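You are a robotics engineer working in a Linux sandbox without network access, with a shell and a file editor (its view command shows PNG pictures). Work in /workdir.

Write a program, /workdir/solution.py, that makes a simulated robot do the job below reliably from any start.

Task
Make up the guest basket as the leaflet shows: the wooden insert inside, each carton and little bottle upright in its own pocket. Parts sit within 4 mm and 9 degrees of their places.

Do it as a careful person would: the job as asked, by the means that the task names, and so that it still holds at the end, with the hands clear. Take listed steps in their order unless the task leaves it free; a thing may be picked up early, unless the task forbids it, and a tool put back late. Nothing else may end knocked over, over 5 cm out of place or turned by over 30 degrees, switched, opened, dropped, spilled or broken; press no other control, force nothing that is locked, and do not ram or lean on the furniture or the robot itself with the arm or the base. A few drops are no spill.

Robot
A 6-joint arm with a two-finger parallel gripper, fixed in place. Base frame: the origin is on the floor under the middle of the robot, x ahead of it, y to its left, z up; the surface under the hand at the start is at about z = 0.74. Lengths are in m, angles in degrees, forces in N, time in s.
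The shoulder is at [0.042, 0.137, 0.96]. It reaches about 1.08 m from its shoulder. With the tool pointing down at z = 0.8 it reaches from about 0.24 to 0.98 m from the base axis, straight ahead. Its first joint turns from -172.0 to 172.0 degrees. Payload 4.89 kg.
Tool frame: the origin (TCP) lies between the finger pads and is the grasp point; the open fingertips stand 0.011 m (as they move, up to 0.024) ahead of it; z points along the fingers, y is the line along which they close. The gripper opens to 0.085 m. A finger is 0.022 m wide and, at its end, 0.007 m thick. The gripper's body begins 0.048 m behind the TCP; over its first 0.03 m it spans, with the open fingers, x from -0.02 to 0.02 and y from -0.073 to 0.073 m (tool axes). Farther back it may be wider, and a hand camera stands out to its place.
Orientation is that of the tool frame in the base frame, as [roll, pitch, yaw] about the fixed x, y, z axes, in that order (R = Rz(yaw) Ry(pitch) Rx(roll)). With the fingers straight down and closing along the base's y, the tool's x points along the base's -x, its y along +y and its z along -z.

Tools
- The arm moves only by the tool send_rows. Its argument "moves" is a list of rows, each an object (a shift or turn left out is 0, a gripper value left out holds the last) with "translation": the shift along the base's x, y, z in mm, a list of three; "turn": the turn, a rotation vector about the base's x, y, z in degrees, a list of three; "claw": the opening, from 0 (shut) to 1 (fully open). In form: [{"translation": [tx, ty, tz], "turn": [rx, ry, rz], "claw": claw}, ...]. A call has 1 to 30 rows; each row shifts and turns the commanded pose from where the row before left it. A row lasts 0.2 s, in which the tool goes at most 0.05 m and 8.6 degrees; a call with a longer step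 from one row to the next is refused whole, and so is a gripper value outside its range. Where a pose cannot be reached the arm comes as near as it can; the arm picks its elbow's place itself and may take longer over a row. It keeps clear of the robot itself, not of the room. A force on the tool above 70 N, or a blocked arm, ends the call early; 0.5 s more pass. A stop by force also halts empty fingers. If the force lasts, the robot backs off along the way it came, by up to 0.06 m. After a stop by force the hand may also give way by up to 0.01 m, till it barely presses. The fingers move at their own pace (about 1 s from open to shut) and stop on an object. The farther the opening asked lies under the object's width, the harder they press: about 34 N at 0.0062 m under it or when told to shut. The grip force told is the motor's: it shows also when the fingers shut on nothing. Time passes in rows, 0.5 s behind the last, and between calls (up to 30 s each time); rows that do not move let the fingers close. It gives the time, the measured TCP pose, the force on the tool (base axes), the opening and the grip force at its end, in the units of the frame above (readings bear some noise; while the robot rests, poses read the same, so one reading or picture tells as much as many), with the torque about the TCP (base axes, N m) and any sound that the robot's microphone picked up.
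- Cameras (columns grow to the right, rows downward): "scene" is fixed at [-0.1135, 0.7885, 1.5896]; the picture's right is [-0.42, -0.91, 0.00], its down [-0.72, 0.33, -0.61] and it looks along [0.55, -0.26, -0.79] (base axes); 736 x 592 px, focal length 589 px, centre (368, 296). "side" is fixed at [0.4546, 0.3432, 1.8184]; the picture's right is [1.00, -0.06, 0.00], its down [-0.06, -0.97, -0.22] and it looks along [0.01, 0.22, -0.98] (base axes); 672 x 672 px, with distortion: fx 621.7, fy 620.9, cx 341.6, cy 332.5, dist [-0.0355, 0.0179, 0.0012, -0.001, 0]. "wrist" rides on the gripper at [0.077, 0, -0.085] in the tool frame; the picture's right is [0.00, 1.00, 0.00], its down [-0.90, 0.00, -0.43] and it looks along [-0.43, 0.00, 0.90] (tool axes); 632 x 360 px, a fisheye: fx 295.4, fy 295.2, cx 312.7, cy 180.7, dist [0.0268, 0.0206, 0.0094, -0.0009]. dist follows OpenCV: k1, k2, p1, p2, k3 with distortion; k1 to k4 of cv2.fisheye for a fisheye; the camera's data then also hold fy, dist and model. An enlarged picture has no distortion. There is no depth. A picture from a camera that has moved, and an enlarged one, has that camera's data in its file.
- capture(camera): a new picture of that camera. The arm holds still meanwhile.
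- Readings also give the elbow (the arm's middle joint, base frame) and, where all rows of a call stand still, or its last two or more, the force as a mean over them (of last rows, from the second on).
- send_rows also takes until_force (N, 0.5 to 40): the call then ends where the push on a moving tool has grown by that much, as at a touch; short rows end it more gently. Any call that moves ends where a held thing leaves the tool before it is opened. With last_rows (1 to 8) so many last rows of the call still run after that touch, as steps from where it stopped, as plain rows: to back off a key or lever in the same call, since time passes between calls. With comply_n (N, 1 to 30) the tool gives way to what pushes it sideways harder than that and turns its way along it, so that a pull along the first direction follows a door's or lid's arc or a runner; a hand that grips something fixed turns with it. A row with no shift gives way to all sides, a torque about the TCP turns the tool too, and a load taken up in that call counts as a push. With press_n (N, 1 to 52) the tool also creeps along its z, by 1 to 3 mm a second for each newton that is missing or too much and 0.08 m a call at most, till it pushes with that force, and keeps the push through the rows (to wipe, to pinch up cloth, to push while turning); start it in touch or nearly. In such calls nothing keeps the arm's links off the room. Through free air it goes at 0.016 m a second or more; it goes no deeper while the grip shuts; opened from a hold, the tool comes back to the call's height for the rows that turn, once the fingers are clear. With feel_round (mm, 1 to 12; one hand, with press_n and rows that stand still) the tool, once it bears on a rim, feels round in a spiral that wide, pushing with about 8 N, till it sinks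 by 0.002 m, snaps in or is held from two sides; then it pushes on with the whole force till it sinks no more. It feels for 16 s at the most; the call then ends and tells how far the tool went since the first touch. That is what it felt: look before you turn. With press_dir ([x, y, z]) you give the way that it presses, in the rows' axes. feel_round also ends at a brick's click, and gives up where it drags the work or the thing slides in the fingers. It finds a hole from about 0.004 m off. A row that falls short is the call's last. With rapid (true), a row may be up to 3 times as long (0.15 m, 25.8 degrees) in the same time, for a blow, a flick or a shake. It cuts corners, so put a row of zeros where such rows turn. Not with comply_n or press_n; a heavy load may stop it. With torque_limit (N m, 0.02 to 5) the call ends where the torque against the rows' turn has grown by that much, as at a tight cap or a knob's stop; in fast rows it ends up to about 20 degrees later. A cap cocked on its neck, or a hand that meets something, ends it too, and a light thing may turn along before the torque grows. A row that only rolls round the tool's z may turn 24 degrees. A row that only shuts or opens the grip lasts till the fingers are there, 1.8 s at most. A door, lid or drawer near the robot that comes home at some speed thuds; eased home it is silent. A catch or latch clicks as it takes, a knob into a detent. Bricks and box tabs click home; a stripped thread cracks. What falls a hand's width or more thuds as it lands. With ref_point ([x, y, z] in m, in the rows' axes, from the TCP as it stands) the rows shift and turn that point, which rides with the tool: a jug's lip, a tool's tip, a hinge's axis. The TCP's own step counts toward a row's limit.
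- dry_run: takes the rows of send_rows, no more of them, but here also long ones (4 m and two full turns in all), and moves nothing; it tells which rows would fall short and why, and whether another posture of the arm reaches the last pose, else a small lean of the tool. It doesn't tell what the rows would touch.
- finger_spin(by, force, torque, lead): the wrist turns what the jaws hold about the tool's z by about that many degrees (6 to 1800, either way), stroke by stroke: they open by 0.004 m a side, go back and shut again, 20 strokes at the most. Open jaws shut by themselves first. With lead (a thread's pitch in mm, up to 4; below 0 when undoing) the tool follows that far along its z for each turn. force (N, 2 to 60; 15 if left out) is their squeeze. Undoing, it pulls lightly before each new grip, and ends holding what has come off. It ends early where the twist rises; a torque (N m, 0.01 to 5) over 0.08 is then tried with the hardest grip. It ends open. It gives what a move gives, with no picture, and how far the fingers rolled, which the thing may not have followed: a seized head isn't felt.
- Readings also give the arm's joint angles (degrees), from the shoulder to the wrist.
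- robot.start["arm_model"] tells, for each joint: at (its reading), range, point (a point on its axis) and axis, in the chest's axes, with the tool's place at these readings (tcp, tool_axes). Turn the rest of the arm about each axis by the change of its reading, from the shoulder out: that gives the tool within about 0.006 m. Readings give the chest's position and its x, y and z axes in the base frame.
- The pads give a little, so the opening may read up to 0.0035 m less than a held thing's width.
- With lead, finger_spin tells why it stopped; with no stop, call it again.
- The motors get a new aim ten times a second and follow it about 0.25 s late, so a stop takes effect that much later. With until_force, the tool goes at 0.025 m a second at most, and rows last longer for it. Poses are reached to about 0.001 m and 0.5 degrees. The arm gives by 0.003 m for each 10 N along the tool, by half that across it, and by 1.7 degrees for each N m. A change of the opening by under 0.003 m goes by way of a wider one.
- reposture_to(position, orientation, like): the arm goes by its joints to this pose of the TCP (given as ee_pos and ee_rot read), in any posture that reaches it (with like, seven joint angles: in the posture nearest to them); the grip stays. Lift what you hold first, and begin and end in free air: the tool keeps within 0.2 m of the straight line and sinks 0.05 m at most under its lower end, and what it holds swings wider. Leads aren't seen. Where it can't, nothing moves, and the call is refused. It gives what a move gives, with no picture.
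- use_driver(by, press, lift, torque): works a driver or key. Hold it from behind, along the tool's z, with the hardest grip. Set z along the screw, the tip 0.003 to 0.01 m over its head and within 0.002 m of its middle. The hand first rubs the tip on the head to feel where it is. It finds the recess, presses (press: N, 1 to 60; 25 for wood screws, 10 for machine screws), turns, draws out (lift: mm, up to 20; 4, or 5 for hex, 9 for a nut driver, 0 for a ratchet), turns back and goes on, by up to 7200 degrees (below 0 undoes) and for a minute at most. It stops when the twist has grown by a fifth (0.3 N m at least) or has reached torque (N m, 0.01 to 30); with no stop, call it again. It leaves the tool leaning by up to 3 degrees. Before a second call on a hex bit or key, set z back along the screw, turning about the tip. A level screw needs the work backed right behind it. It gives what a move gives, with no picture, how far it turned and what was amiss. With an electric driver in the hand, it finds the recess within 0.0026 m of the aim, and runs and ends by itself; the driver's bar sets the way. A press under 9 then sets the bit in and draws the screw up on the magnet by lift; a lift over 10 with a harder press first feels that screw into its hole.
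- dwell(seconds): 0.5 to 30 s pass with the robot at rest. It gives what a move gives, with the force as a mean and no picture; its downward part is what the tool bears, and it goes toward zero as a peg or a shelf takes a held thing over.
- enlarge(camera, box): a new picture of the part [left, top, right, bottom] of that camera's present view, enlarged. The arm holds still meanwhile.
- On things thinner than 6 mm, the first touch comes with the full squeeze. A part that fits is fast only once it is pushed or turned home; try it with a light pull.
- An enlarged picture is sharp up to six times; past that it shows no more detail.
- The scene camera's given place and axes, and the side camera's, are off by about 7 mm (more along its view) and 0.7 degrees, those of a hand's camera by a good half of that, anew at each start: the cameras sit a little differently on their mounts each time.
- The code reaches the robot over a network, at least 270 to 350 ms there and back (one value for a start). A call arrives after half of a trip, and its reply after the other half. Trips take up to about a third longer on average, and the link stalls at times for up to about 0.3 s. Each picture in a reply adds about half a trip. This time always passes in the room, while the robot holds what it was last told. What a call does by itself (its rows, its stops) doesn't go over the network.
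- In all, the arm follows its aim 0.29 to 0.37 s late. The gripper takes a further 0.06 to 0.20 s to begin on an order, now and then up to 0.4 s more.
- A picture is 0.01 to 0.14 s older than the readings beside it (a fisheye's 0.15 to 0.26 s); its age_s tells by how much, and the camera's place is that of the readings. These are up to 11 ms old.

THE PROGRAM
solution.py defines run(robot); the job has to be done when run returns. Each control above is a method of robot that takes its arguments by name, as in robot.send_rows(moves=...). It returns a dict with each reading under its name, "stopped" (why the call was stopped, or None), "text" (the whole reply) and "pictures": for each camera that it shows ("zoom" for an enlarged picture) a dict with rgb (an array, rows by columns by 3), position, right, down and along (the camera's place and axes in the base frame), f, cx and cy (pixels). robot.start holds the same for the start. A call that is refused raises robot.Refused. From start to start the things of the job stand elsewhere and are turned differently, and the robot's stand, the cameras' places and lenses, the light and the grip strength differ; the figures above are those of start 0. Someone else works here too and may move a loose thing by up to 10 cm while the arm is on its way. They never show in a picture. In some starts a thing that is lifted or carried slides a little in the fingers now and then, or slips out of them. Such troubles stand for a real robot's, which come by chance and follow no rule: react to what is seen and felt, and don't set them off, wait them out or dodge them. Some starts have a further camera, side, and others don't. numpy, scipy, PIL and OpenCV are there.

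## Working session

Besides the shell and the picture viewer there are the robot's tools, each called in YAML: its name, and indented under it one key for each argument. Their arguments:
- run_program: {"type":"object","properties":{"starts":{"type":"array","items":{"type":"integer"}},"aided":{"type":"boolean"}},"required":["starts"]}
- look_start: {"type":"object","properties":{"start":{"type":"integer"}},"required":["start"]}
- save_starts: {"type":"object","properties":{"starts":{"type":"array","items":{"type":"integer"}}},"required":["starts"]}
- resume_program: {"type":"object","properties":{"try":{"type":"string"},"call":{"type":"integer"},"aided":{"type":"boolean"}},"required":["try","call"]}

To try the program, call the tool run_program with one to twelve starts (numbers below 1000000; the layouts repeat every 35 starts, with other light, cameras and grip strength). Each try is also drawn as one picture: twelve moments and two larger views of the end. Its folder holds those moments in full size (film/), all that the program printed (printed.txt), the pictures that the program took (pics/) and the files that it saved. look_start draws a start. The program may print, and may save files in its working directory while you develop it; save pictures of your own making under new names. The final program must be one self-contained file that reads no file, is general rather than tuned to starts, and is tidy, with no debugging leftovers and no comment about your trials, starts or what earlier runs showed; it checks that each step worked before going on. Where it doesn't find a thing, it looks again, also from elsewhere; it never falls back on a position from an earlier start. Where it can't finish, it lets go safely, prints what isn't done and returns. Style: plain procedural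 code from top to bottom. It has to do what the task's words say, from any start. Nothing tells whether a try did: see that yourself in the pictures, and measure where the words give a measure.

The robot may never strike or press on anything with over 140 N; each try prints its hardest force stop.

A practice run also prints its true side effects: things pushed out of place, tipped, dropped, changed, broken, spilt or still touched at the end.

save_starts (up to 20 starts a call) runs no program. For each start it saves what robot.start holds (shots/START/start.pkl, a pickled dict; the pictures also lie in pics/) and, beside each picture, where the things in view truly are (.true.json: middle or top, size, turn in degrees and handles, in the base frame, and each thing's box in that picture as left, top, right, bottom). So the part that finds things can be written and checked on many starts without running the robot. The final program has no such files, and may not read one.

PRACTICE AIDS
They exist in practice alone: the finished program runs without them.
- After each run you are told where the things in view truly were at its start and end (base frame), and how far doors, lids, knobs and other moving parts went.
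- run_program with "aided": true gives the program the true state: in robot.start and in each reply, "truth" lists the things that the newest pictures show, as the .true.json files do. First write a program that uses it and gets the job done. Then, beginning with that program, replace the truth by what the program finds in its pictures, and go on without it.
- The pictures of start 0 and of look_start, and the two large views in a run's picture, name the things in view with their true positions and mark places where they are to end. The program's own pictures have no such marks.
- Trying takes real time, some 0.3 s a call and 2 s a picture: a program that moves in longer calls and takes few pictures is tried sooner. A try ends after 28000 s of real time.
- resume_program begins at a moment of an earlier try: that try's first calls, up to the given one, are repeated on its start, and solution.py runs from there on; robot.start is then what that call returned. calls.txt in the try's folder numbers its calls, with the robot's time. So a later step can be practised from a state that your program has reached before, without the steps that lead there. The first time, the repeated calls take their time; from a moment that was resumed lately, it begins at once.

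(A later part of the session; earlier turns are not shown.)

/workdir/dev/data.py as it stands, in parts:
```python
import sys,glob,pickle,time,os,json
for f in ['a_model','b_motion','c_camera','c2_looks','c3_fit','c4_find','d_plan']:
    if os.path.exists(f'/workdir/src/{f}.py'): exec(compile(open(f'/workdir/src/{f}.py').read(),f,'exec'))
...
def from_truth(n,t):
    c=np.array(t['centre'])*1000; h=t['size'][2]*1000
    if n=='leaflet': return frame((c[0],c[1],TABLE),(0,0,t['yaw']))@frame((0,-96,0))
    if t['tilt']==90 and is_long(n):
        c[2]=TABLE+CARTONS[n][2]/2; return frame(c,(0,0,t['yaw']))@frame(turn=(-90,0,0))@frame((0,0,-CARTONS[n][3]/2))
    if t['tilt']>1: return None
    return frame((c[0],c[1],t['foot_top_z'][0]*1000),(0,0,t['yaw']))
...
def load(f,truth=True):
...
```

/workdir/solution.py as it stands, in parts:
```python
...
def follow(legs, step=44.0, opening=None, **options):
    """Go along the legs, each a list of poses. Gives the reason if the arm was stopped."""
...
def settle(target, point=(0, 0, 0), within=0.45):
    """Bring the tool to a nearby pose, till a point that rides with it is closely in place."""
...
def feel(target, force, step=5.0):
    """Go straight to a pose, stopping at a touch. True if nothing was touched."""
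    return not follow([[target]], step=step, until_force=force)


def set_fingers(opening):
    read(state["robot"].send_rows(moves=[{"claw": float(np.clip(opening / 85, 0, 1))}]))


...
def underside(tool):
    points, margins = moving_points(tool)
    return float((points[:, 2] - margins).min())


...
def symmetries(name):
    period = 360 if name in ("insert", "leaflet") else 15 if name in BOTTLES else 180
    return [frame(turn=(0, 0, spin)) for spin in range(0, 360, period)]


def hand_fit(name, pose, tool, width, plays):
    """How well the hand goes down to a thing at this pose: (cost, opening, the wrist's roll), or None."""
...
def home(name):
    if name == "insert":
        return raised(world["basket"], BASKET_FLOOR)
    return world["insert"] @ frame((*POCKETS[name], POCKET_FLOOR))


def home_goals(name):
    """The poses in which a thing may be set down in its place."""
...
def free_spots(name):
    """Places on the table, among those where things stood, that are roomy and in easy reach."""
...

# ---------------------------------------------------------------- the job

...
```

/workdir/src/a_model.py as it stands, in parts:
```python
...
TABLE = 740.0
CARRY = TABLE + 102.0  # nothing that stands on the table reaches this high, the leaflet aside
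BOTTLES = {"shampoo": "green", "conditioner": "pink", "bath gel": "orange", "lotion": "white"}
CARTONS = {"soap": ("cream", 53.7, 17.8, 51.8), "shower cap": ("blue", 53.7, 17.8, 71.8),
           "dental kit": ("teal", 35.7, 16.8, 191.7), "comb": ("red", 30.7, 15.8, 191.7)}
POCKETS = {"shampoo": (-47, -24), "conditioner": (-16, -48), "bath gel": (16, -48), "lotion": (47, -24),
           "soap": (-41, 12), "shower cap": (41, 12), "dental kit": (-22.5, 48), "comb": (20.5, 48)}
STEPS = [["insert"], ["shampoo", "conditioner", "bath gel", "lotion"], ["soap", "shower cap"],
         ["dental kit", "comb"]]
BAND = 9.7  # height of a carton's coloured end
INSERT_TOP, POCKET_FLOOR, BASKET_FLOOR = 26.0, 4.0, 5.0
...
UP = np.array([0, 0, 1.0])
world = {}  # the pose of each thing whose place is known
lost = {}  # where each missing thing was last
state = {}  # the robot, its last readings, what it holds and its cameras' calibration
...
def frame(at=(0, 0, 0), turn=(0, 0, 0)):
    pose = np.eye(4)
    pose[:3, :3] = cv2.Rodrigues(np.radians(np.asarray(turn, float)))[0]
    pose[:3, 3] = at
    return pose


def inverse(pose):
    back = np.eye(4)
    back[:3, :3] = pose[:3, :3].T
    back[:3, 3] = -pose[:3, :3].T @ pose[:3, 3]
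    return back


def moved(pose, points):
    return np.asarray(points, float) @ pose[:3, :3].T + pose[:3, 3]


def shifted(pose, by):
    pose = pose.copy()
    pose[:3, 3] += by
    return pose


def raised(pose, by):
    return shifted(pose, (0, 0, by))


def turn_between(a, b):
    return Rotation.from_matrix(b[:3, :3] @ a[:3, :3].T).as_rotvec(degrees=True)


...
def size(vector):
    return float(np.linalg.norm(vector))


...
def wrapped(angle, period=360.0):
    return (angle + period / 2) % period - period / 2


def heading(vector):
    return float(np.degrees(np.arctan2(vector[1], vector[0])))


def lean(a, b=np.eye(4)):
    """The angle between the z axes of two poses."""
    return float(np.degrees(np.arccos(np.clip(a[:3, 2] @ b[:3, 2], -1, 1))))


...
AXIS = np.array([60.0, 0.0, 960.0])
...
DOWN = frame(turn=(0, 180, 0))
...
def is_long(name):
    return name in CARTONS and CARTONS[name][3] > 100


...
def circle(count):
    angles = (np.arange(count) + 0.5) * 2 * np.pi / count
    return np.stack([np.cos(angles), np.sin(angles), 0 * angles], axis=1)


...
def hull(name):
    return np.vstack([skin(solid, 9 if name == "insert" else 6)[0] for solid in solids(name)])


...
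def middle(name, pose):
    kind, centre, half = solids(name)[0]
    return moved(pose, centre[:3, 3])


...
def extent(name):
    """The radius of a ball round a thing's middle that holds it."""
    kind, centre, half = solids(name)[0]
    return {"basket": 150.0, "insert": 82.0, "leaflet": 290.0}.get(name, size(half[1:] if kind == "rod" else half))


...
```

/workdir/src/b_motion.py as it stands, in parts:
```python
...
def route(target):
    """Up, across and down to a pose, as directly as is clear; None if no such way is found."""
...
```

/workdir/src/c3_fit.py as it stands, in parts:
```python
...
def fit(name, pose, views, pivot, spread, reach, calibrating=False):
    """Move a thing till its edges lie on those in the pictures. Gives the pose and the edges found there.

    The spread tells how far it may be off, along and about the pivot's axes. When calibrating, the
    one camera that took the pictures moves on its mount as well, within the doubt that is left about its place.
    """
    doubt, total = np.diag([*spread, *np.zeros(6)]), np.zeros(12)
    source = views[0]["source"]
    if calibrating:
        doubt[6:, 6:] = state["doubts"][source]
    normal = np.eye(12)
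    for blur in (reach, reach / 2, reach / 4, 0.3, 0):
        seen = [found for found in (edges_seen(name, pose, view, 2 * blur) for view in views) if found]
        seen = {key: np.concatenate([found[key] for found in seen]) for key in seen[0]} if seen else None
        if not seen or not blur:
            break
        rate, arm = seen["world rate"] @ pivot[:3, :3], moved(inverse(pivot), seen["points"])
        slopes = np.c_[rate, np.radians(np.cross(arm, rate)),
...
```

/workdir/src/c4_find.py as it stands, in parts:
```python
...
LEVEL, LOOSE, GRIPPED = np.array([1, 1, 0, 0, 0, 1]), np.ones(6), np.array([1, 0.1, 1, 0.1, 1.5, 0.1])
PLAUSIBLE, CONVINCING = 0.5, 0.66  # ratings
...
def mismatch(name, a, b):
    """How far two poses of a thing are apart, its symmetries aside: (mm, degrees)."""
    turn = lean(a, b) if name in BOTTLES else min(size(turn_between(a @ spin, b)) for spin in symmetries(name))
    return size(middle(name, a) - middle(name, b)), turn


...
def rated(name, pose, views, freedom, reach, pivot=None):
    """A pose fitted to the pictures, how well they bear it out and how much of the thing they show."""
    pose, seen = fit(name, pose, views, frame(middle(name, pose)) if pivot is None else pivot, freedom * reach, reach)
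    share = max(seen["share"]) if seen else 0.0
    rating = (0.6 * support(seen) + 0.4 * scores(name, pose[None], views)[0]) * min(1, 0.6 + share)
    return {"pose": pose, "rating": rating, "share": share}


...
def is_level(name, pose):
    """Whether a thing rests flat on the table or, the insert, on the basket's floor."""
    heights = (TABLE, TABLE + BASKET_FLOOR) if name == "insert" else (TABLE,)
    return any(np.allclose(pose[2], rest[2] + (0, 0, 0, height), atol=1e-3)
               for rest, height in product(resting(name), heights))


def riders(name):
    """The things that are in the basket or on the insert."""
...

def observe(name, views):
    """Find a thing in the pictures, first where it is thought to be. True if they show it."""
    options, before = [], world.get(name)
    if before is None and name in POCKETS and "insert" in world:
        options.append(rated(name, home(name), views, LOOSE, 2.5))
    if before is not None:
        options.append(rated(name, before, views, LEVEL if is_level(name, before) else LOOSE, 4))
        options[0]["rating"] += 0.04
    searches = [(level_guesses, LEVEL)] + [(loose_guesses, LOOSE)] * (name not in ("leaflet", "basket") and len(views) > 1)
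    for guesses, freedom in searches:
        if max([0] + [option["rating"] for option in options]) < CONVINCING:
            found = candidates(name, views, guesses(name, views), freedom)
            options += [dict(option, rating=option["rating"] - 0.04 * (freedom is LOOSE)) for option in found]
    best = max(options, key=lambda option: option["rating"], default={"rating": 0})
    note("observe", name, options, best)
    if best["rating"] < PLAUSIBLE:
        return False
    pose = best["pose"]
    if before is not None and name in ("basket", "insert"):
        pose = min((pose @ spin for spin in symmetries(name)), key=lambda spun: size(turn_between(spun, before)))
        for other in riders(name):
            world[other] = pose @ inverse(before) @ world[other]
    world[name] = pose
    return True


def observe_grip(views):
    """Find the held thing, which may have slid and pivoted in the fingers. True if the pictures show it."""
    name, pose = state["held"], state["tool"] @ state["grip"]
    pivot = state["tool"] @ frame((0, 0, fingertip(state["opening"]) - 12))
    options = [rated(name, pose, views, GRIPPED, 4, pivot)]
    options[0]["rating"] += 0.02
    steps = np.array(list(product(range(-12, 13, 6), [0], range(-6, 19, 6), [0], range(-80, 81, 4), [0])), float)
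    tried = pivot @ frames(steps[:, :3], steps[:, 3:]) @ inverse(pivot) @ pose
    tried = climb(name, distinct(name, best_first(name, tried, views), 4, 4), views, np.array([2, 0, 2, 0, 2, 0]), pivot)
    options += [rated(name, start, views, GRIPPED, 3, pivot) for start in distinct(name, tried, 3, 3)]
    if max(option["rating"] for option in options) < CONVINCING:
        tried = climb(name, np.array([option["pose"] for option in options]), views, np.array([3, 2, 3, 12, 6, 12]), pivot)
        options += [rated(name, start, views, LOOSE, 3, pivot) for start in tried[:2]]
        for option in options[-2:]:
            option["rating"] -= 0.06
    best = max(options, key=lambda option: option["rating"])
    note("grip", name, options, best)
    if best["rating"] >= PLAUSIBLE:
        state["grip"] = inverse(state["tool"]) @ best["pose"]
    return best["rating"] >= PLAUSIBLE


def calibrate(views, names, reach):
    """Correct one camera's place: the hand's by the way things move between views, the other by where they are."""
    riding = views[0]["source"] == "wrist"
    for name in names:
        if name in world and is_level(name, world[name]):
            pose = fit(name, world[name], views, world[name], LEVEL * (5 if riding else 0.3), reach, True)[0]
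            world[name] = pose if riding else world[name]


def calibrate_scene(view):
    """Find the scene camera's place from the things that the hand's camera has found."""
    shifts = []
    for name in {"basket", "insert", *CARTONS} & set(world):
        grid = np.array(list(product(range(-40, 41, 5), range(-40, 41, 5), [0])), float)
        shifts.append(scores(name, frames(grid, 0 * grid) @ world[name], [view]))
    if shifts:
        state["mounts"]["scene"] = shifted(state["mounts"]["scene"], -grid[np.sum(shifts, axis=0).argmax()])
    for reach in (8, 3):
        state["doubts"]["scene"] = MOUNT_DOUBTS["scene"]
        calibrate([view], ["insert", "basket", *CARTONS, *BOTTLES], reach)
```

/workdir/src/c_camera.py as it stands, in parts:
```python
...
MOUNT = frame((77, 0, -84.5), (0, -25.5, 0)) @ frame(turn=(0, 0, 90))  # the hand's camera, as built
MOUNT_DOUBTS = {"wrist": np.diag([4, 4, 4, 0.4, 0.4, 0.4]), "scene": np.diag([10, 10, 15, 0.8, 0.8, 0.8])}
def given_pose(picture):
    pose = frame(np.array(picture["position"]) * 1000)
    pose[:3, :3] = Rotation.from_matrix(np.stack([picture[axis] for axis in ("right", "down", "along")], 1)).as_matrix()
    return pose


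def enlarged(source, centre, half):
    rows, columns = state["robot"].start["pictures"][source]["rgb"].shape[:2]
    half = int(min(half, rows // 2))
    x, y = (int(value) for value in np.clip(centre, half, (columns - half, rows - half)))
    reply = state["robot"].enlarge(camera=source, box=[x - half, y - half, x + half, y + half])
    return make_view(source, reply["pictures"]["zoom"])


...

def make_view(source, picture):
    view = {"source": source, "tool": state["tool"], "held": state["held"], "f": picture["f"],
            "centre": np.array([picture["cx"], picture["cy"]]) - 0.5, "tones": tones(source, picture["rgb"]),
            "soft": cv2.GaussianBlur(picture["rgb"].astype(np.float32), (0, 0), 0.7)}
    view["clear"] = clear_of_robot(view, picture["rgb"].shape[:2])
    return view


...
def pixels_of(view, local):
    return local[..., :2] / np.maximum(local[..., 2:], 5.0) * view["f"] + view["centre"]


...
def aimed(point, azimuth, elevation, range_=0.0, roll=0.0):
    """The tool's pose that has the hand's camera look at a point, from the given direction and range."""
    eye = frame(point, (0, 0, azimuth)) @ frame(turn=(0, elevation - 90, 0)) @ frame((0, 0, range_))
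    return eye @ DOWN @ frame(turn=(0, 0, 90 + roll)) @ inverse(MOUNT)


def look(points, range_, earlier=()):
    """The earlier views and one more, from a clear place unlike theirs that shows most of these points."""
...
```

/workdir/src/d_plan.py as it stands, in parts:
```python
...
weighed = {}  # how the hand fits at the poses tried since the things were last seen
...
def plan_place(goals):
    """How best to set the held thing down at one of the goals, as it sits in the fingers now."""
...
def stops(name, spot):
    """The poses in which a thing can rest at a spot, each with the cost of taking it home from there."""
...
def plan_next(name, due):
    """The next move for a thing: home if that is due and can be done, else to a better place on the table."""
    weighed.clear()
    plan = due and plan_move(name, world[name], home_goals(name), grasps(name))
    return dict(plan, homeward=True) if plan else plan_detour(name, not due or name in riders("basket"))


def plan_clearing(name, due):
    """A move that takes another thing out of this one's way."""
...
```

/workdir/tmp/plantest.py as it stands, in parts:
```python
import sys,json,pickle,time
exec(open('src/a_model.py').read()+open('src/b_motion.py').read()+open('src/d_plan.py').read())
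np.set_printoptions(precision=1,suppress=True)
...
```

```bash
cd /workdir && python3 - <<'E'
p='src/c_camera.py'; s=open(p).read()
old=s[s.index('def enlarged('):s.index('def make_view(')]
new='''def enlarged(source, box):
    reply = state["robot"].enlarge(camera=source, box=[int(value) for value in box])
    read(reply)
    return make_view(source, reply["pictures"]["zoom"])


def wrist_view():
    rows, columns = state["robot"].start["pictures"]["wrist"]["rgb"].shape[:2]
    return enlarged("wrist", [(columns - rows) / 2, 0, (columns + rows) / 2, rows])


def scene_view(points=None):
    """The scene camera's picture: all of it, or enlarged round these points."""
    whole = state["robot"].start["pictures"]["scene"]
    rows, columns = whole["rgb"].shape[:2]
    if points is None:
        return enlarged("scene", [0, 0, columns, rows])
    lens = {"f": whole["f"], "centre": np.array([whole["cx"], whole["cy"]])}
    pixels = pixels_of(lens, moved(inverse(state["mounts"]["scene"]), points))
    half = min(max(62, np.ptp(pixels, axis=0).max() / 2 + 15), rows / 2)
    centre = np.clip((pixels.min(axis=0) + pixels.max(axis=0)) / 2, half, (columns - half, rows - half))
    return enlarged("scene", [*(centre - half), *(centre + half)])


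'''
s=s.replace(old,new)
open(p,'w').write(s)

p='src/c4_find.py'; s=open(p).read()
s=s.replace('''def observe(name, views):
    """Find a thing in the pictures, first where it is thought to be. True if they show it."""''','''def observe(name, views, least=PLAUSIBLE):
    """Find a thing in the pictures, first where it is thought to be. True if they show it."""''')
s=s.replace('''    if best["rating"] < PLAUSIBLE:
        return False
    pose = best["pose"]
    if before is not None and name in ("basket", "insert"):
        pose =''','''    if best["rating"] < least:
        return False
    pose = best["pose"]
    if before is not None:
        pose =''')
s=s.replace('''    riding = views[0]["source"] == "wrist"
    for name in names:''','''    source = views[0]["source"]
    riding, state["doubts"][source] = source == "wrist", MOUNT_DOUBTS[source]
    for name in names:''')
s=s.replace('''        state["doubts"]["scene"] = MOUNT_DOUBTS["scene"]
''','')
s=s.replace('''def observe_grip(views):''','''def notice_changes(views, skip=()):
    """Find anew what the pictures should show in its old place but don't. True if something has moved."""
    changed = False
    for name in [name for name in THINGS if name in world and name not in skip]:
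        seen = rated(name, world[name], views, LEVEL if is_level(name, world[name]) else LOOSE, 3)
        if seen["share"] > 0.5 and seen["rating"] < PLAUSIBLE:
            changed |= observe(name, views, CONVINCING)
    return changed


def observe_grip(views):''')
open(p,'w').write(s)
p='src/a_model.py'; s=open(p).read()
s=s.replace('''BAND = 9.7''','''THINGS = ["basket", "insert", *list(CARTONS)[::-1], *BOTTLES]  # the easiest to find come first
BAND = 9.7''')
open(p,'w').write(s)
E
cat > src/f_task.py <<'E'


# ---------------------------------------------------------------- looking round

SURVEY = [(-30, 560, 74, -50), (-18, 440, 50, 0), (-2, 560, 74, 60), (6, 440, 48, 0), (22, 560, 74, -60), (30, 440, 52, 0)]


def ball(centre, radius):
    return centre + radius * np.vstack([np.eye(3), -np.eye(3)])


def both_views(*points):
    return [wrist_view(), scene_view(np.vstack(points))]


def outline(name):
    return ball(middle(name, world[name]), extent(name))


def survey():
    """Pictures from the hand's camera all across what the scene camera looks at; each time from other places."""
    eye, along = state["mounts"]["scene"][:3, 3], state["mounts"]["scene"][:3, 2]
    centre = heading(eye + along * (TABLE - eye[2]) / along[2] - AXIS) + (0, 14, -14)[state["surveys"] % 3]
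    state["surveys"] += 1
    views = []
    for swing, out, elevation, roll in SURVEY[::1 if wrapped(heading(state["tool"][:3, 3] - AXIS) - centre) < 0 else -1]:
        place = moved(frame((AXIS[0], 0, TABLE), (0, 0, centre + swing)), (out, 0, 540))
        if travel(aimed(place, centre + swing, elevation, roll=roll)):
            views.append(wrist_view())
    return views


def take_stock():
    """Find all things, and from them the true places of both cameras."""
    overview, views = scene_view(), []
    while not (views and {"basket", "insert"} <= set(world)) and state["surveys"] < 3:
        views = views[-6:] + survey()
        for name in ("leaflet", "basket", "insert") if views else ():
            observe(name, views)
    if not views:
        return
    for names, reach in ((THINGS[:2], 6), (THINGS[:2], 3), (THINGS, 2)):
        calibrate(views, names, reach)
        for name in ["leaflet", *THINGS] if reach < 6 else ():
            observe(name, views)
    calibrate_scene(overview)
    if "leaflet" not in world:
        observe("leaflet", views + [overview])
    state["ground"] = [middle(name, world[name])[:2] for name in THINGS if name in world]


def forget(name):
    lost[name] = middle(name, world.pop(name))


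def search(name):
    """Look for a missing thing round where it was last, from two sides, and then all over the table."""
    views = []
    if name in lost:
        points = np.append(lost.pop(name)[:2], TABLE + 35) + np.vstack([circle(8) * 110, circle(4) * 50])
        views = look(points, 420, look(points, 420))
        views.append(scene_view(ball(points.mean(axis=0), 190)))
    if not (views and observe(name, views, CONVINCING)):
        views = views + survey() + [scene_view()]
        observe(name, views)
    notice_changes(views, skip=(name,))


def inspect():
    """Look into the basket from two sides, and measure everything in it anew."""
    points = np.array([middle(name, home(name)) + 12 * UP for name in POCKETS] +
                      [moved(home(name), (0, 0, CARTONS[name][3])) for name in CARTONS])
    views = look(points, 430, look(points, 430))
    views.append(scene_view(np.vstack([points, outline("insert")])))
    for name in THINGS:
        if name in world and not observe(name, views):
            forget(name)


# ---------------------------------------------------------------- taking and putting

def in_place(name):
    if not {name, "basket", "insert"} <= set(world):
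        return False
    pose, goal = world[name], home(name)
    if name == "insert":
        turn = min(size(turn_between(pose, goal @ spin)) for spin in symmetries("basket"))
        return size((pose - goal)[:3, 3]) < 3.8 and turn < 8
    return bool(np.less(mismatch(name, pose, goal), (3.6, 7.5)).all())


def take(plan):
    """Look at a thing from above and again from close by, then grip it. True if it is in the hand."""
    name, width, planned = plan["name"], plan["width"], world[plan["name"]]
    placed = in_place(name)
    if not travel(raised(shifted(plan["tool"], plan["back"]), 100 if is_long(name) else 65), plan["opening"]):
        return False
    for close in (False, True):
        views = both_views(outline(name))
        if not observe(name, views):
            forget(name)
            return False
        if not close and notice_changes(views, skip=(name,)):
            return False
        tool = world[name] @ plan["grasp"]
        shift, turn = size(middle(name, world[name]) - middle(name, planned)), size(turn_between(world[name], planned))
        if shift > 8 or turn > 8 or in_place(name) != placed:
            return False
        fit = hand_fit(name, world[name], tool, width, (plan["opening"] - width,))
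        if fit is None:
            return False
        if not close and not feel(shifted(tool, fit["back"]), 6, step=10):
            follow([[raised(state["tool"], 50)]])
            return False
        settle(shifted(tool, fit["back"]))
    if feel(tool, 6):
        settle(tool)
        set_fingers(0)
        if -4.5 < state["opening"] - width < 2:
            for rider in riders(name):
                forget(rider)
            del world[name]
            state.update(held=name, grip=inverse(plan["grasp"]), width=width)
            follow([[shifted(state["tool"], fit["back"])]], step=20)
            return state["held"] is not None
        set_fingers(plan["opening"])
    follow([[shifted(state["tool"], fit["back"])]], step=14)
    return False


def measure_held(base):
    """Look at the held thing, and at what it is to go into."""
    name = state["held"]
    points = [moved(state["tool"] @ state["grip"], hull(name))] + ([outline(base)] if base else [])
    views = both_views(*points)
    if state["held"]:
        observe_grip(views)
    if base and not observe(base, views):
        views += [scene_view(ball(middle(base, world[base]), 230))]
        notice_changes(views)
    return views


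def lower(goals, base, mouth):
    """Bring the held thing over a goal and down till it stands there, looking after each move.

    Goals gives the goals as they are now; the mouth is the height over them at which the thing may first touch.
    Gives the hand's fit at the goal, or None if the thing didn't get there.
    """
    lowered, touched, misses = False, False, 0
    for turn in range(16):
        place = state["held"] and plan_place(goals())
        if not place or misses > 3:
            return None
        tool, pose = place["tool"], state["tool"] @ state["grip"]
        height, aside = (pose - place["pose"])[2, 3], size((pose - place["pose"])[:2, 3])
        askew = size(turn_between(state["tool"], tool))
        note("lower", state["held"], height, aside, askew, touched)
        if lowered and height < (2.5 if base else 7) and aside < 6:
            return place
        if touched:
            misses += 1
            follow([[raised(state["tool"], max(8, mouth + 7 - height))]], step=14)
            lowered = touched = False
        elif not turn or aside > 15 or askew > 15:
            misses += not travel(raised(tool, CARRY - place["pose"][2, 3]))
        elif height > mouth + 15:
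            settle(raised(tool, height), state["grip"][:3, 3])
            touched = not feel(raised(tool, mouth + 7), 4)
        else:
            settle(raised(tool, mouth + 7), state["grip"][:3, 3])
            if aside < 3 and askew < 3:
                lowered = touched = True
                feel(raised(tool, -2.5), 4, step=3 if base == "insert" else 5)
        if state["held"]:
            measure_held(base)
    return None


def let_go(place):
    """Open the hand, draw it back and see where the thing stands."""
    name, state["held"] = state["held"], None
    world[name] = place["pose"]
    set_fingers(place["opening"])
    follow([[shifted(state["tool"], place["back"])]], step=14)
    travel(raised(state["tool"], 70))
    views = both_views(outline(name))
    if not observe(name, views):
        forget(name)


def set_aside(stop):
    """Set the held thing down on the table: at the given stop, if any, or else at a free spot."""
    name = state["held"]
    here = middle(name, state["tool"] @ state["grip"])
    for spot in [None] * (stop is not None) + free_spots(name, here):
        if not state["held"]:
            return
        weighed.clear()
        goals = [(0, stop)] if spot is None else stops(name, spot)
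        place = plan_place(goals)
        place = place and lower(lambda chosen=place["goal"]: [(0, chosen)], None, 3.0)
        if place:
            let_go(place)
    if state["held"]:
        for spot in free_spots(name, here):
            if travel(shifted(state["tool"], (spot - middle(name, state["tool"] @ state["grip"])) * (1, 1, 0))):
                break
        feel(raised(state["tool"], TABLE - 15 - underside(state["tool"])), 4)
        lost[name], state["held"] = state["tool"][:3, 3], None
        set_fingers(state["width"] + 8)
        follow([[raised(state["tool"], 60)]], step=14)


def put(plan):
    """Put the held thing in its place or, if that isn't planned or fails, on the table."""
    name = plan["name"]
    base, mouth = ("basket", 62.0) if name == "insert" else ("insert", INSERT_TOP - POCKET_FLOOR)
    place = plan["homeward"] and lower(lambda: home_goals(name), base, mouth)
    if place:
        let_go(place)
    elif state["held"]:
        set_aside(None if plan["homeward"] else plan["goal"])


# ---------------------------------------------------------------- the job

def next_thing(tries):
    """The thing to see to next and whether its step is due; None when nothing more can be done."""
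    step = next((step for step in STEPS if not all(map(in_place, step))), [])
    due = [name for name in step if not in_place(name)]
    missing = [name for name in THINGS if name not in world and (name in lost or name in THINGS[:2] + due)]
    strays = [name for name in POCKETS if name in riders("basket") and not in_place(name)]
    if any(tries[name] >= MOST_TRIES and name not in world for name in THINGS[:2]):
        return None
    waiting = [name for name in missing + strays + sorted(due, key=lambda name: name != state["last"])
               if tries[name] < MOST_TRIES]
    return (waiting[0], waiting[0] in due) if waiting else None


def work(tries):
    """Go through the leaflet's steps in their order, finding again what was dropped or moved."""
    while chosen := next_thing(tries):
        name, due = chosen
        state["last"] = name
        note("next", name, due, tries[name])
        if name not in world:
            search(name)
            tries[name] += 0.5 if name in world else MOST_TRIES / 4
            continue
        plan = plan_next(name, due) or plan_clearing(name, due)
        note("plan", plan)
        if not plan:
            forget(name)
            tries[name] += MOST_TRIES / 4
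        elif take(plan):
            put(plan)
            tries[name] += 1
        else:
            tries[name] += 0.5


def run(robot):
    pictures = robot.start["pictures"]
    state.update(robot=robot, held=None, last=None, surveys=0, doubts={}, casts={"wrist": [], "scene": []})
    read(robot.start)
    mount = inverse(state["tool"]) @ given_pose(pictures["wrist"])
    state["mounts"] = {"wrist": shifted(mount, MOUNT[:3, 3] - mount[:3, 3]), "scene": given_pose(pictures["scene"])}
    take_stock()
    tries = dict.fromkeys(THINGS, 0)
    while "ground" in state and next_thing(tries):
        work(tries)
        if {"basket", "insert"} <= set(world):
            inspect()
    undone = [name for name in sum(STEPS, []) if not in_place(name)]
    print("Not in place: " + ", ".join(undone) if undone else "The guest basket is made up.")
E
sed -i 's/^# ---------------------------------------------------------------- the job$/# ---------------------------------------------------------------- the job\n\nMOST_TRIES = 14  # for each thing\n/' src/f_task.py
cat > dev/overlay.py <<'E'


import pickle, time, inspect as _inspect, os
np.set_printoptions(precision=1, suppress=True, linewidth=220)
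NAMES={'guest basket':'basket','wooden insert':'insert','guest soap carton':'soap','shower cap carton':'shower cap','dental kit carton':'dental kit','comb carton':'comb','guest shampoo miniature':'shampoo','guest conditioner miniature':'conditioner','guest bath gel miniature':'bath gel','guest lotion miniature':'lotion','leaflet':'leaflet'}
LOG={'n':0,'clock':0,'truth':{},'t0':time.process_time(),'force':0,'calls':0}
def say(*a): print('[%5.1f %3d %3.0f]'%(LOG['clock'],LOG['calls'],time.process_time()-LOG['t0']),*[round(float(x),2) if isinstance(x,float) else x for x in a],file=open('log.txt','a'))
def _err(n,p):
    t=LOG['truth'].get(n)
    if t is None or p is None or n=='leaflet': return ''
    c=moved(p,(0,0,33)) if n=='insert' else moved(p,(0,0,44)) if n=='basket' else middle(n,p)
    d=c-np.array(t['centre'])*1000; e=lean(p)-t['tilt']
    return 'err %s tilt %.1f/%d%s'%(d,lean(p),t['tilt'],' <<<<<' if size(d)>2.5 or abs(e)>3 else '')
def note(k,*a):
    if k in('observe','grip'):
        n,o,b=a; extra=''
        if k=='grip': x=inverse(state['tool']@state['grip'])@b['pose']; extra='change %.1fmm %.1fdeg'%(size(middle(n,x)-middle(n,np.eye(4))),size(turn_between(np.eye(4),x)))
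        elif n in world and 'pose' in b: extra='change %.1fmm %.1fdeg'%mismatch(n,world[n],b['pose'])
        say('  ',k,n,'r %.2f'%b['rating'],'sh %.2f'%b.get('share',0),'of',len(o),'(%.2f)'%(o[0]['rating'] if o else 0),extra,_err(n,b.get('pose')),'<'+_inspect.stack()[2].function,'#%d'%(LOG['n']-1))
    elif k=='plan':
        p=a[0]; say('plan',*((p['name'],'home' if p['homeward'] else 'STOP %s'%p['goal'][:3,3],'cost %.1f tilt %.0f'%(p['cost'],lean(p['tool'],DOWN)),'w',p['width'],p['opening'],'at',p['grasp'][:3,3],'back',p['back']) if p else ('NONE',)))
    else: say(k,*a)
_read=read
def read(reply):
    LOG['clock']=reply['clock']; LOG['calls']+=reply is not state['robot'].start; h=state['held']; s=_read(reply)
    if s and 'as was asked' not in s: say('STOP',s,reply['force'])
    if h and not state['held']: say('!! DROPPED',h,state['tool'][:3,3])
    for t in reply.get('truth') or []:
        n=NAMES[t['name']]; c=np.array(t['centre'])*1000; LOG['truth'][n]=t
        if n==state.get('held'):
            rel=moved(inverse(state['tool']),c); old=LOG.get('rel')
            if old is not None and old[0]==n and size(rel-old[1])>2.2: say('!! SLID',n,rel-old[1])
            LOG['rel']=(n,rel); LOG.pop(n,None)
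        else:
            if n in LOG and size(c-LOG[n])>2.5: say('!! MOVED',n,c-LOG[n],'tilt',t['tilt'],'hand at',state['tool'][:3,3]-LOG[n])
            LOG[n]=c
    if not state.get('held'): LOG.pop('rel',None)
    if 'heard:' in reply['text']: say('HEARD',reply['text'].split('heard:')[1][:40].split('\n')[0])
    LOG['last']=reply
    return s
_make_view=make_view
def make_view(source,p):
    d={k:p[k] for k in p if k!='rgb'}; d.update(source=source,tool=state['tool'],opening=state['opening'],held=state['held'],grip=state.get('grip'),world=dict(world),truth=dict(LOG['truth']),clock=LOG['clock'],mounts=dict(state['mounts']),casts={k:list(v) for k,v in state['casts'].items()},ground=state.get('ground'),width=state.get('width'),tag=[f.function for f in _inspect.stack()[2:6]])
    pickle.dump(d,open('v%03d.pkl'%LOG['n'],'wb')); cv2.imwrite('v%03d.png'%LOG['n'],p['rgb'][:,:,::-1]); LOG['n']+=1
    return _make_view(source,p)
_travel=travel
def travel(*a):
    ok=_travel(*a)
    if not ok: say('!! TRAVEL failed in',_inspect.stack()[1].function,a[0][:3,3])
    return ok
_take=take
def take(plan):
    ok=_take(plan); say('take',plan['name'],ok,'opening',state['opening']); return ok
_run=run
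def run(robot):
    try: _run(robot)
    except Exception:
        import traceback; say(traceback.format_exc()); raise
    say('END',{n:np.round(mismatch(n,world[n],home(n)),1).tolist() for n in sum(STEPS,[]) if {n,'basket','insert'}<=set(world)})
E
cat > build.sh <<'E'
#!/bin/bash
# build.sh dev|final
cd /workdir
cat src/{a_model,b_motion,c_camera,c2_looks,c3_fit,c4_find,d_plan,f_task}.py > tmp/all.py
if [ "$1" = dev ]; then cat tmp/all.py dev/overlay.py > solution.py; else grep -v '^ *note(' tmp/all.py > solution.py; fi
python3 -m pyflakes solution.py 2>/dev/null; python3 -c "import ast;ast.parse(open('solution.py').read())"; wc solution.py
E
chmod +x build.sh; ./build.sh dev; python3 --version; sed -i "s/'c4_find','d_plan'\]/'c4_find','d_plan','f_task']/" dev/data.py; cat tmp/plantest.py
```

```text
 1611  9692 76915 solution.py
Python 3.13.15
import sys,json,pickle,time
exec(open('src/a_model.py').read()+open('src/b_motion.py').read()+open('src/d_plan.py').read())
np.set_printoptions(precision=1,suppress=True)
NAMES={'guest basket':'basket','wooden insert':'insert','guest soap carton':'soap','shower cap carton':'shower cap','dental kit carton':'dental kit','comb carton':'comb','guest shampoo miniature':'shampoo','guest conditioner miniature':'conditioner','guest bath gel miniature':'bath gel','guest lotion miniature':'lotion','leaflet':'leaflet'}
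def from_truth(t):
    n=NAMES[t['name']]; c=np.array(t['centre'])*1000; h=t['size'][2]*1000
    if n=='leaflet': return n,frame((c[0],c[1],TABLE),(0,0,t['yaw']))@frame((0,-96,0))
    if t['tilt']>45: return n,frame(c,(0,0,t['yaw']))@frame(turn=(-90,0,0))@frame((0,0,-h/2))
    return n,frame((c[0],c[1],t['foot_top_z'][0]*1000),(0,0,t['yaw']))
if __name__=='__main__':
  T=frame((500,300,900),(10,170,20)); q=joints(T); print(q,np.abs(arm_frames(q)[3]-T).max())
  for i in map(int,sys.argv[1:]):
    world.clear()
    for t in json.load(open(f'shots/{i}/pics/000_scene.true.json'))['things']:
        n,p=from_truth(t); world[n]=p
        if t['tilt']>45: world[n][2,3]=TABLE+CARTONS[n][2]/2
    state['ground']=[middle(n,p)[:2] for n,p in world.items() if n!='leaflet']
    print('start',i)
    for n in sum(STEPS,[]):
      for k in range(3):
        t0=time.time(); known={}; p=plan_move(n,world[n],home_goals(n),known); kind='home'
        if p is None: p=plan_detour(n,known); kind='DETOUR'
        if p is None: print('  ',n,'NO PLAN'); world[n]=home(n); break
        G=p['grasp']; print('  ',n,kind,'cost %.1f w %.0f open %.0f rel %.0f tilt %.0f'%(p['cost'],p['width'],p['opening'],p['release'],lean(G,DOWN)),'tip',moved(G,(0,0,fingertip(p['width']))),'q7',joints(world[n]@G)[5].round(),joints(p['goal']@G)[5].round(),'lean %.1f'%lean(p['goal']),'%.1fs'%(time.time()-t0))
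        world[n]=p['goal']
        if kind=='home': break
```

```bash
cd /workdir && cat > tmp/plantest2.py <<'E'
exec(open('dev/data.py').read())
NAMES={'guest basket':'basket','wooden insert':'insert','guest soap carton':'soap','shower cap carton':'shower cap','dental kit carton':'dental kit','comb carton':'comb','guest shampoo miniature':'shampoo','guest conditioner miniature':'conditioner','guest bath gel miniature':'bath gel','guest lotion miniature':'lotion','leaflet':'leaflet'}
def layout(i):
    world.clear(); lost.clear()
    for t in json.load(open(f'shots/{i}/pics/000_scene.true.json'))['things']:
        n=NAMES[t['name']]; world[n]=from_truth(n,t)
    d=pickle.load(open(f'shots/{i}/start.pkl','rb'))
    state.update(held=None,opening=85,tool=frame(np.array(d['ee_pos'])*1000)@DOWN)
    state['ground']=[middle(n,p)[:2] for n,p in world.items() if n!='leaflet']
def enact(p):
    n=p['name']; out=''
    t0=time.time(); r=route(raised(shifted(p['tool'],p['back']),100 if is_long(n) else 65))
    if r is None: out+=' NOROUTE1'
    state.update(tool=shifted(p['tool'],p['back']),held=n,grip=inverse(p['grasp']),width=p['width'],opening=p['width']); del world[n]
    pl=plan_place(home_goals(n) if p['homeward'] else [(0,p['goal'])])
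    if pl is None: out+=' NOPLACE'; world[n]=p['goal']; state['held']=None; return out
    r=route(raised(pl['tool'],CARRY-pl['pose'][2,3]))
    if r is None: out+=' NOROUTE2'
    world[n]=home(n) if p['homeward'] and is_long(n) else pl['pose']; state.update(held=None,tool=shifted(pl['tool'],pl['back']),opening=pl['opening'])
    if route(raised(state['tool'],70)) is None: out+=' NOROUTE3'
    state['tool']=raised(state['tool'],70)
    if time.time()-t0>2: out+=' route %.0fs'%(time.time()-t0)
    return out+(' slant' if p['back'][2]<29.9 or pl['back'][2]<29.9 else '')+(' tight%.1f/%.1f'%(p['opening']-p['width'],pl['opening']-p['width']) if p['opening']-p['width']<12 else '')
if __name__=='__main__':
  for i in map(int,sys.argv[1:]):
    layout(i); line='%d:'%i; T=time.time()
    for n in sum(STEPS,[]):
      for k in range(4):
        t0=time.time(); p=plan_next(n,True) or plan_clearing(n,True)
        if p is None: line+=' | %s NO PLAN'%n; world[n]=home(n); break
        line+=' | %s%s %.0f%s'%(p['name'][:4],'' if p['homeward'] else ' DETOUR',p['cost'],' (%.0fs)'%(time.time()-t0) if time.time()-t0>2 else '')+enact(p)
        if p['homeward']: break
    print(line,'total %.0fs'%(time.time()-T))
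E
export OMP_NUM_THREADS=1 OPENBLAS_NUM_THREADS=1; (timeout 560 python3 -u tmp/plantest2.py $(seq 0 2 34) > tmp/p1.txt 2>&1 &) ; timeout 560 python3 -u tmp/plantest2.py $(seq 1 2 34) > tmp/p2.txt 2>&1; sleep 5; cat tmp/p1.txt tmp/p2.txt
```

```text
0: | inse 3 | sham 0 | cond 0 | bath 0 | loti 0 | soap 5 | show 1 | dent 7 | comb 11 total 8s
2: | inse 0 | sham 1 | cond 2 | bath 1 | loti 1 | soap 4 | show 2 | dent 5 | comb 10 total 8s
4: | inse 2 | sham 1 | cond 1 | bath 2 | loti 1 | soap 3 | show 2 | dent 6 | comb 9 total 8s
6: | inse 0 | sham 0 | cond 0 | bath 1 | loti 1 | soap 4 | show 2 | dent 6 | comb DETOUR 15 (3s) | comb 8 total 10s
8: | inse 0 | sham 0 | cond 1 | bath 1 | loti 0 | soap 4 (2s) | show 2 | dent 5 | comb 12 total 7s
10: | inse 2 | sham 0 | cond 0 | bath 0 | loti 0 | soap 3 | show 2 | dent 9 | comb 11 total 6s
12: | inse 3 | sham 0 | cond 0 | bath 0 | loti 3 | soap 3 | show 2 | dent 7 | comb 15 slant total 8s
14: | inse 3 | sham 0 | cond 0 | bath 0 | loti 0 | soap 4 | show 2 | dent 7 | comb DETOUR 17 (3s) | comb 9 total 9s
16: | inse 3 | sham 0 | cond 0 | bath 0 | loti 0 | soap 3 | show 2 | dent 6 | comb 12 total 4s
18: | inse 2 | sham 0 | cond 1 | bath 1 | loti 1 | soap 4 | show 2 | dent 6 | comb DETOUR 16 | comb 8 total 6s
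20: | inse 2 | sham 0 | cond 0 | bath 1 | loti 1 | soap 3 | show 2 | dent 8 | comb 9 total 6s
22: | inse 0 | sham 0 | cond 0 | bath 1 | loti 1 | soap 3 | show 2 | dent 5 | comb 9 total 5s
24: | inse 2 | sham 1 | cond 0 | bath 1 | loti 0 | soap 5 (2s) | show 2 | dent 5 | comb DETOUR 16 (3s) | comb 8 total 9s
26: | inse 2 | sham 0 | cond 0 | bath 0 | loti 0 | soap 3 | show 1 | dent 7 | comb 9 total 5s
28: | inse 0 | sham 0 | cond 0 | bath 1 | loti 0 | soap 3 | show 3 | dent 5 | comb DETOUR 16 (3s) | comb 9 total 9s
30: | inse 0 | sham 2 | cond 0 | bath 1 | loti 0 | soap 4 | show 2 | dent 5 | comb 10 total 6s
32: | inse 2 | sham 0 | cond 0 | bath 1 | loti 1 | soap 3 | show 2 | dent 5 | comb DETOUR 16 (2s) | comb 8 total 8s
34: | inse 2 | sham 0 | cond 0 | bath 1 | loti 0 | soap 4 | show 2 | dent 5 | comb 13 slant total 6s
1: | inse 0 | sham 0 | cond 0 | bath 1 | loti 1 | soap 4 (2s) | show 2 | dent 5 | comb DETOUR 16 (3s) | comb 8 total 10s
3: | inse 0 | sham 0 | cond 1 | bath 0 | loti 0 | soap 3 | show 2 | dent 5 | comb 11 total 7s
5: | inse 3 | sham 0 | cond 0 | bath 1 | loti 1 | soap 3 | show 3 | dent 5 | comb 10 total 7s
7: | inse 0 | sham 1 | cond 0 | bath 1 | loti 1 | soap 4 | show 2 | dent 6 | comb 14 slant total 7s
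9: | inse 0 | sham 0 | cond 0 | bath 2 | loti 1 | soap 4 | show 2 | dent 5 | comb 12 total 7s
11: | inse 3 | sham 0 | cond 0 | bath 0 | loti 0 | soap 3 | show 7 | dent 7 | comb 9 total 7s
13: | inse 1 | sham 1 | cond 0 | bath 1 | loti 1 | soap 3 | show 2 | dent 5 | comb 9 total 7s
15: | inse 3 | sham 0 | cond 0 | bath 0 | loti 0 | soap 3 | show 1 | dent 6 | comb DETOUR 16 (3s) | comb 9 total 9s
17: | inse 1 | sham 1 | cond 0 | bath 1 | loti 0 | soap 4 | show 3 | dent 5 | comb DETOUR 15 (3s) | comb 8 total 9s
19: | inse 2 | sham 0 | cond 0 | bath 0 | loti 0 | soap DETOUR 4 (3s) | soap 3 | show 1 | dent 7 | comb 9 total 7s
21: | inse 4 | sham 0 | cond 1 | bath 0 | loti 0 | soap 4 | show DETOUR 4 (4s) | show 1 | dent 5 | comb 10 total 9s
23: | inse 2 | sham 0 | cond 0 | bath 1 | loti 1 | soap 4 | show 2 | dent 5 | comb DETOUR 15 (2s) | comb 8 total 8s
25: | inse 1 | sham 1 | cond 0 | bath 1 | loti 1 | soap 4 | show 2 | dent 6 | comb DETOUR 15 (2s) | comb 8 total 8s
27: | inse 4 | sham 0 | cond 0 | bath 1 | loti 0 | soap 3 | show 2 | dent 7 | comb DETOUR 16 (2s) | comb 9 total 7s
29: | inse 0 | sham 0 | cond 0 | bath 1 | loti 1 | soap 4 | show 2 | dent 5 | comb DETOUR 15 (2s) | comb 8 total 8s
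31: | inse 0 | sham 0 | cond 1 | bath 0 | loti 0 | soap 3 | show 2 | dent 6 | comb DETOUR 16 (2s) | comb 9 total 8s
33: | inse 3 | sham 1 | cond 0 | bath 1 | loti 0 | soap DETOUR 5 (6s) | soap 4 | show 3 | dent 6 | comb 14 slant total 13s
```

```bash
cd /workdir && df -h . | tail -1; du -sh runs
```

```text
/dev/vda        252G  3.2G   78G   4% /
1.7G	runs
```

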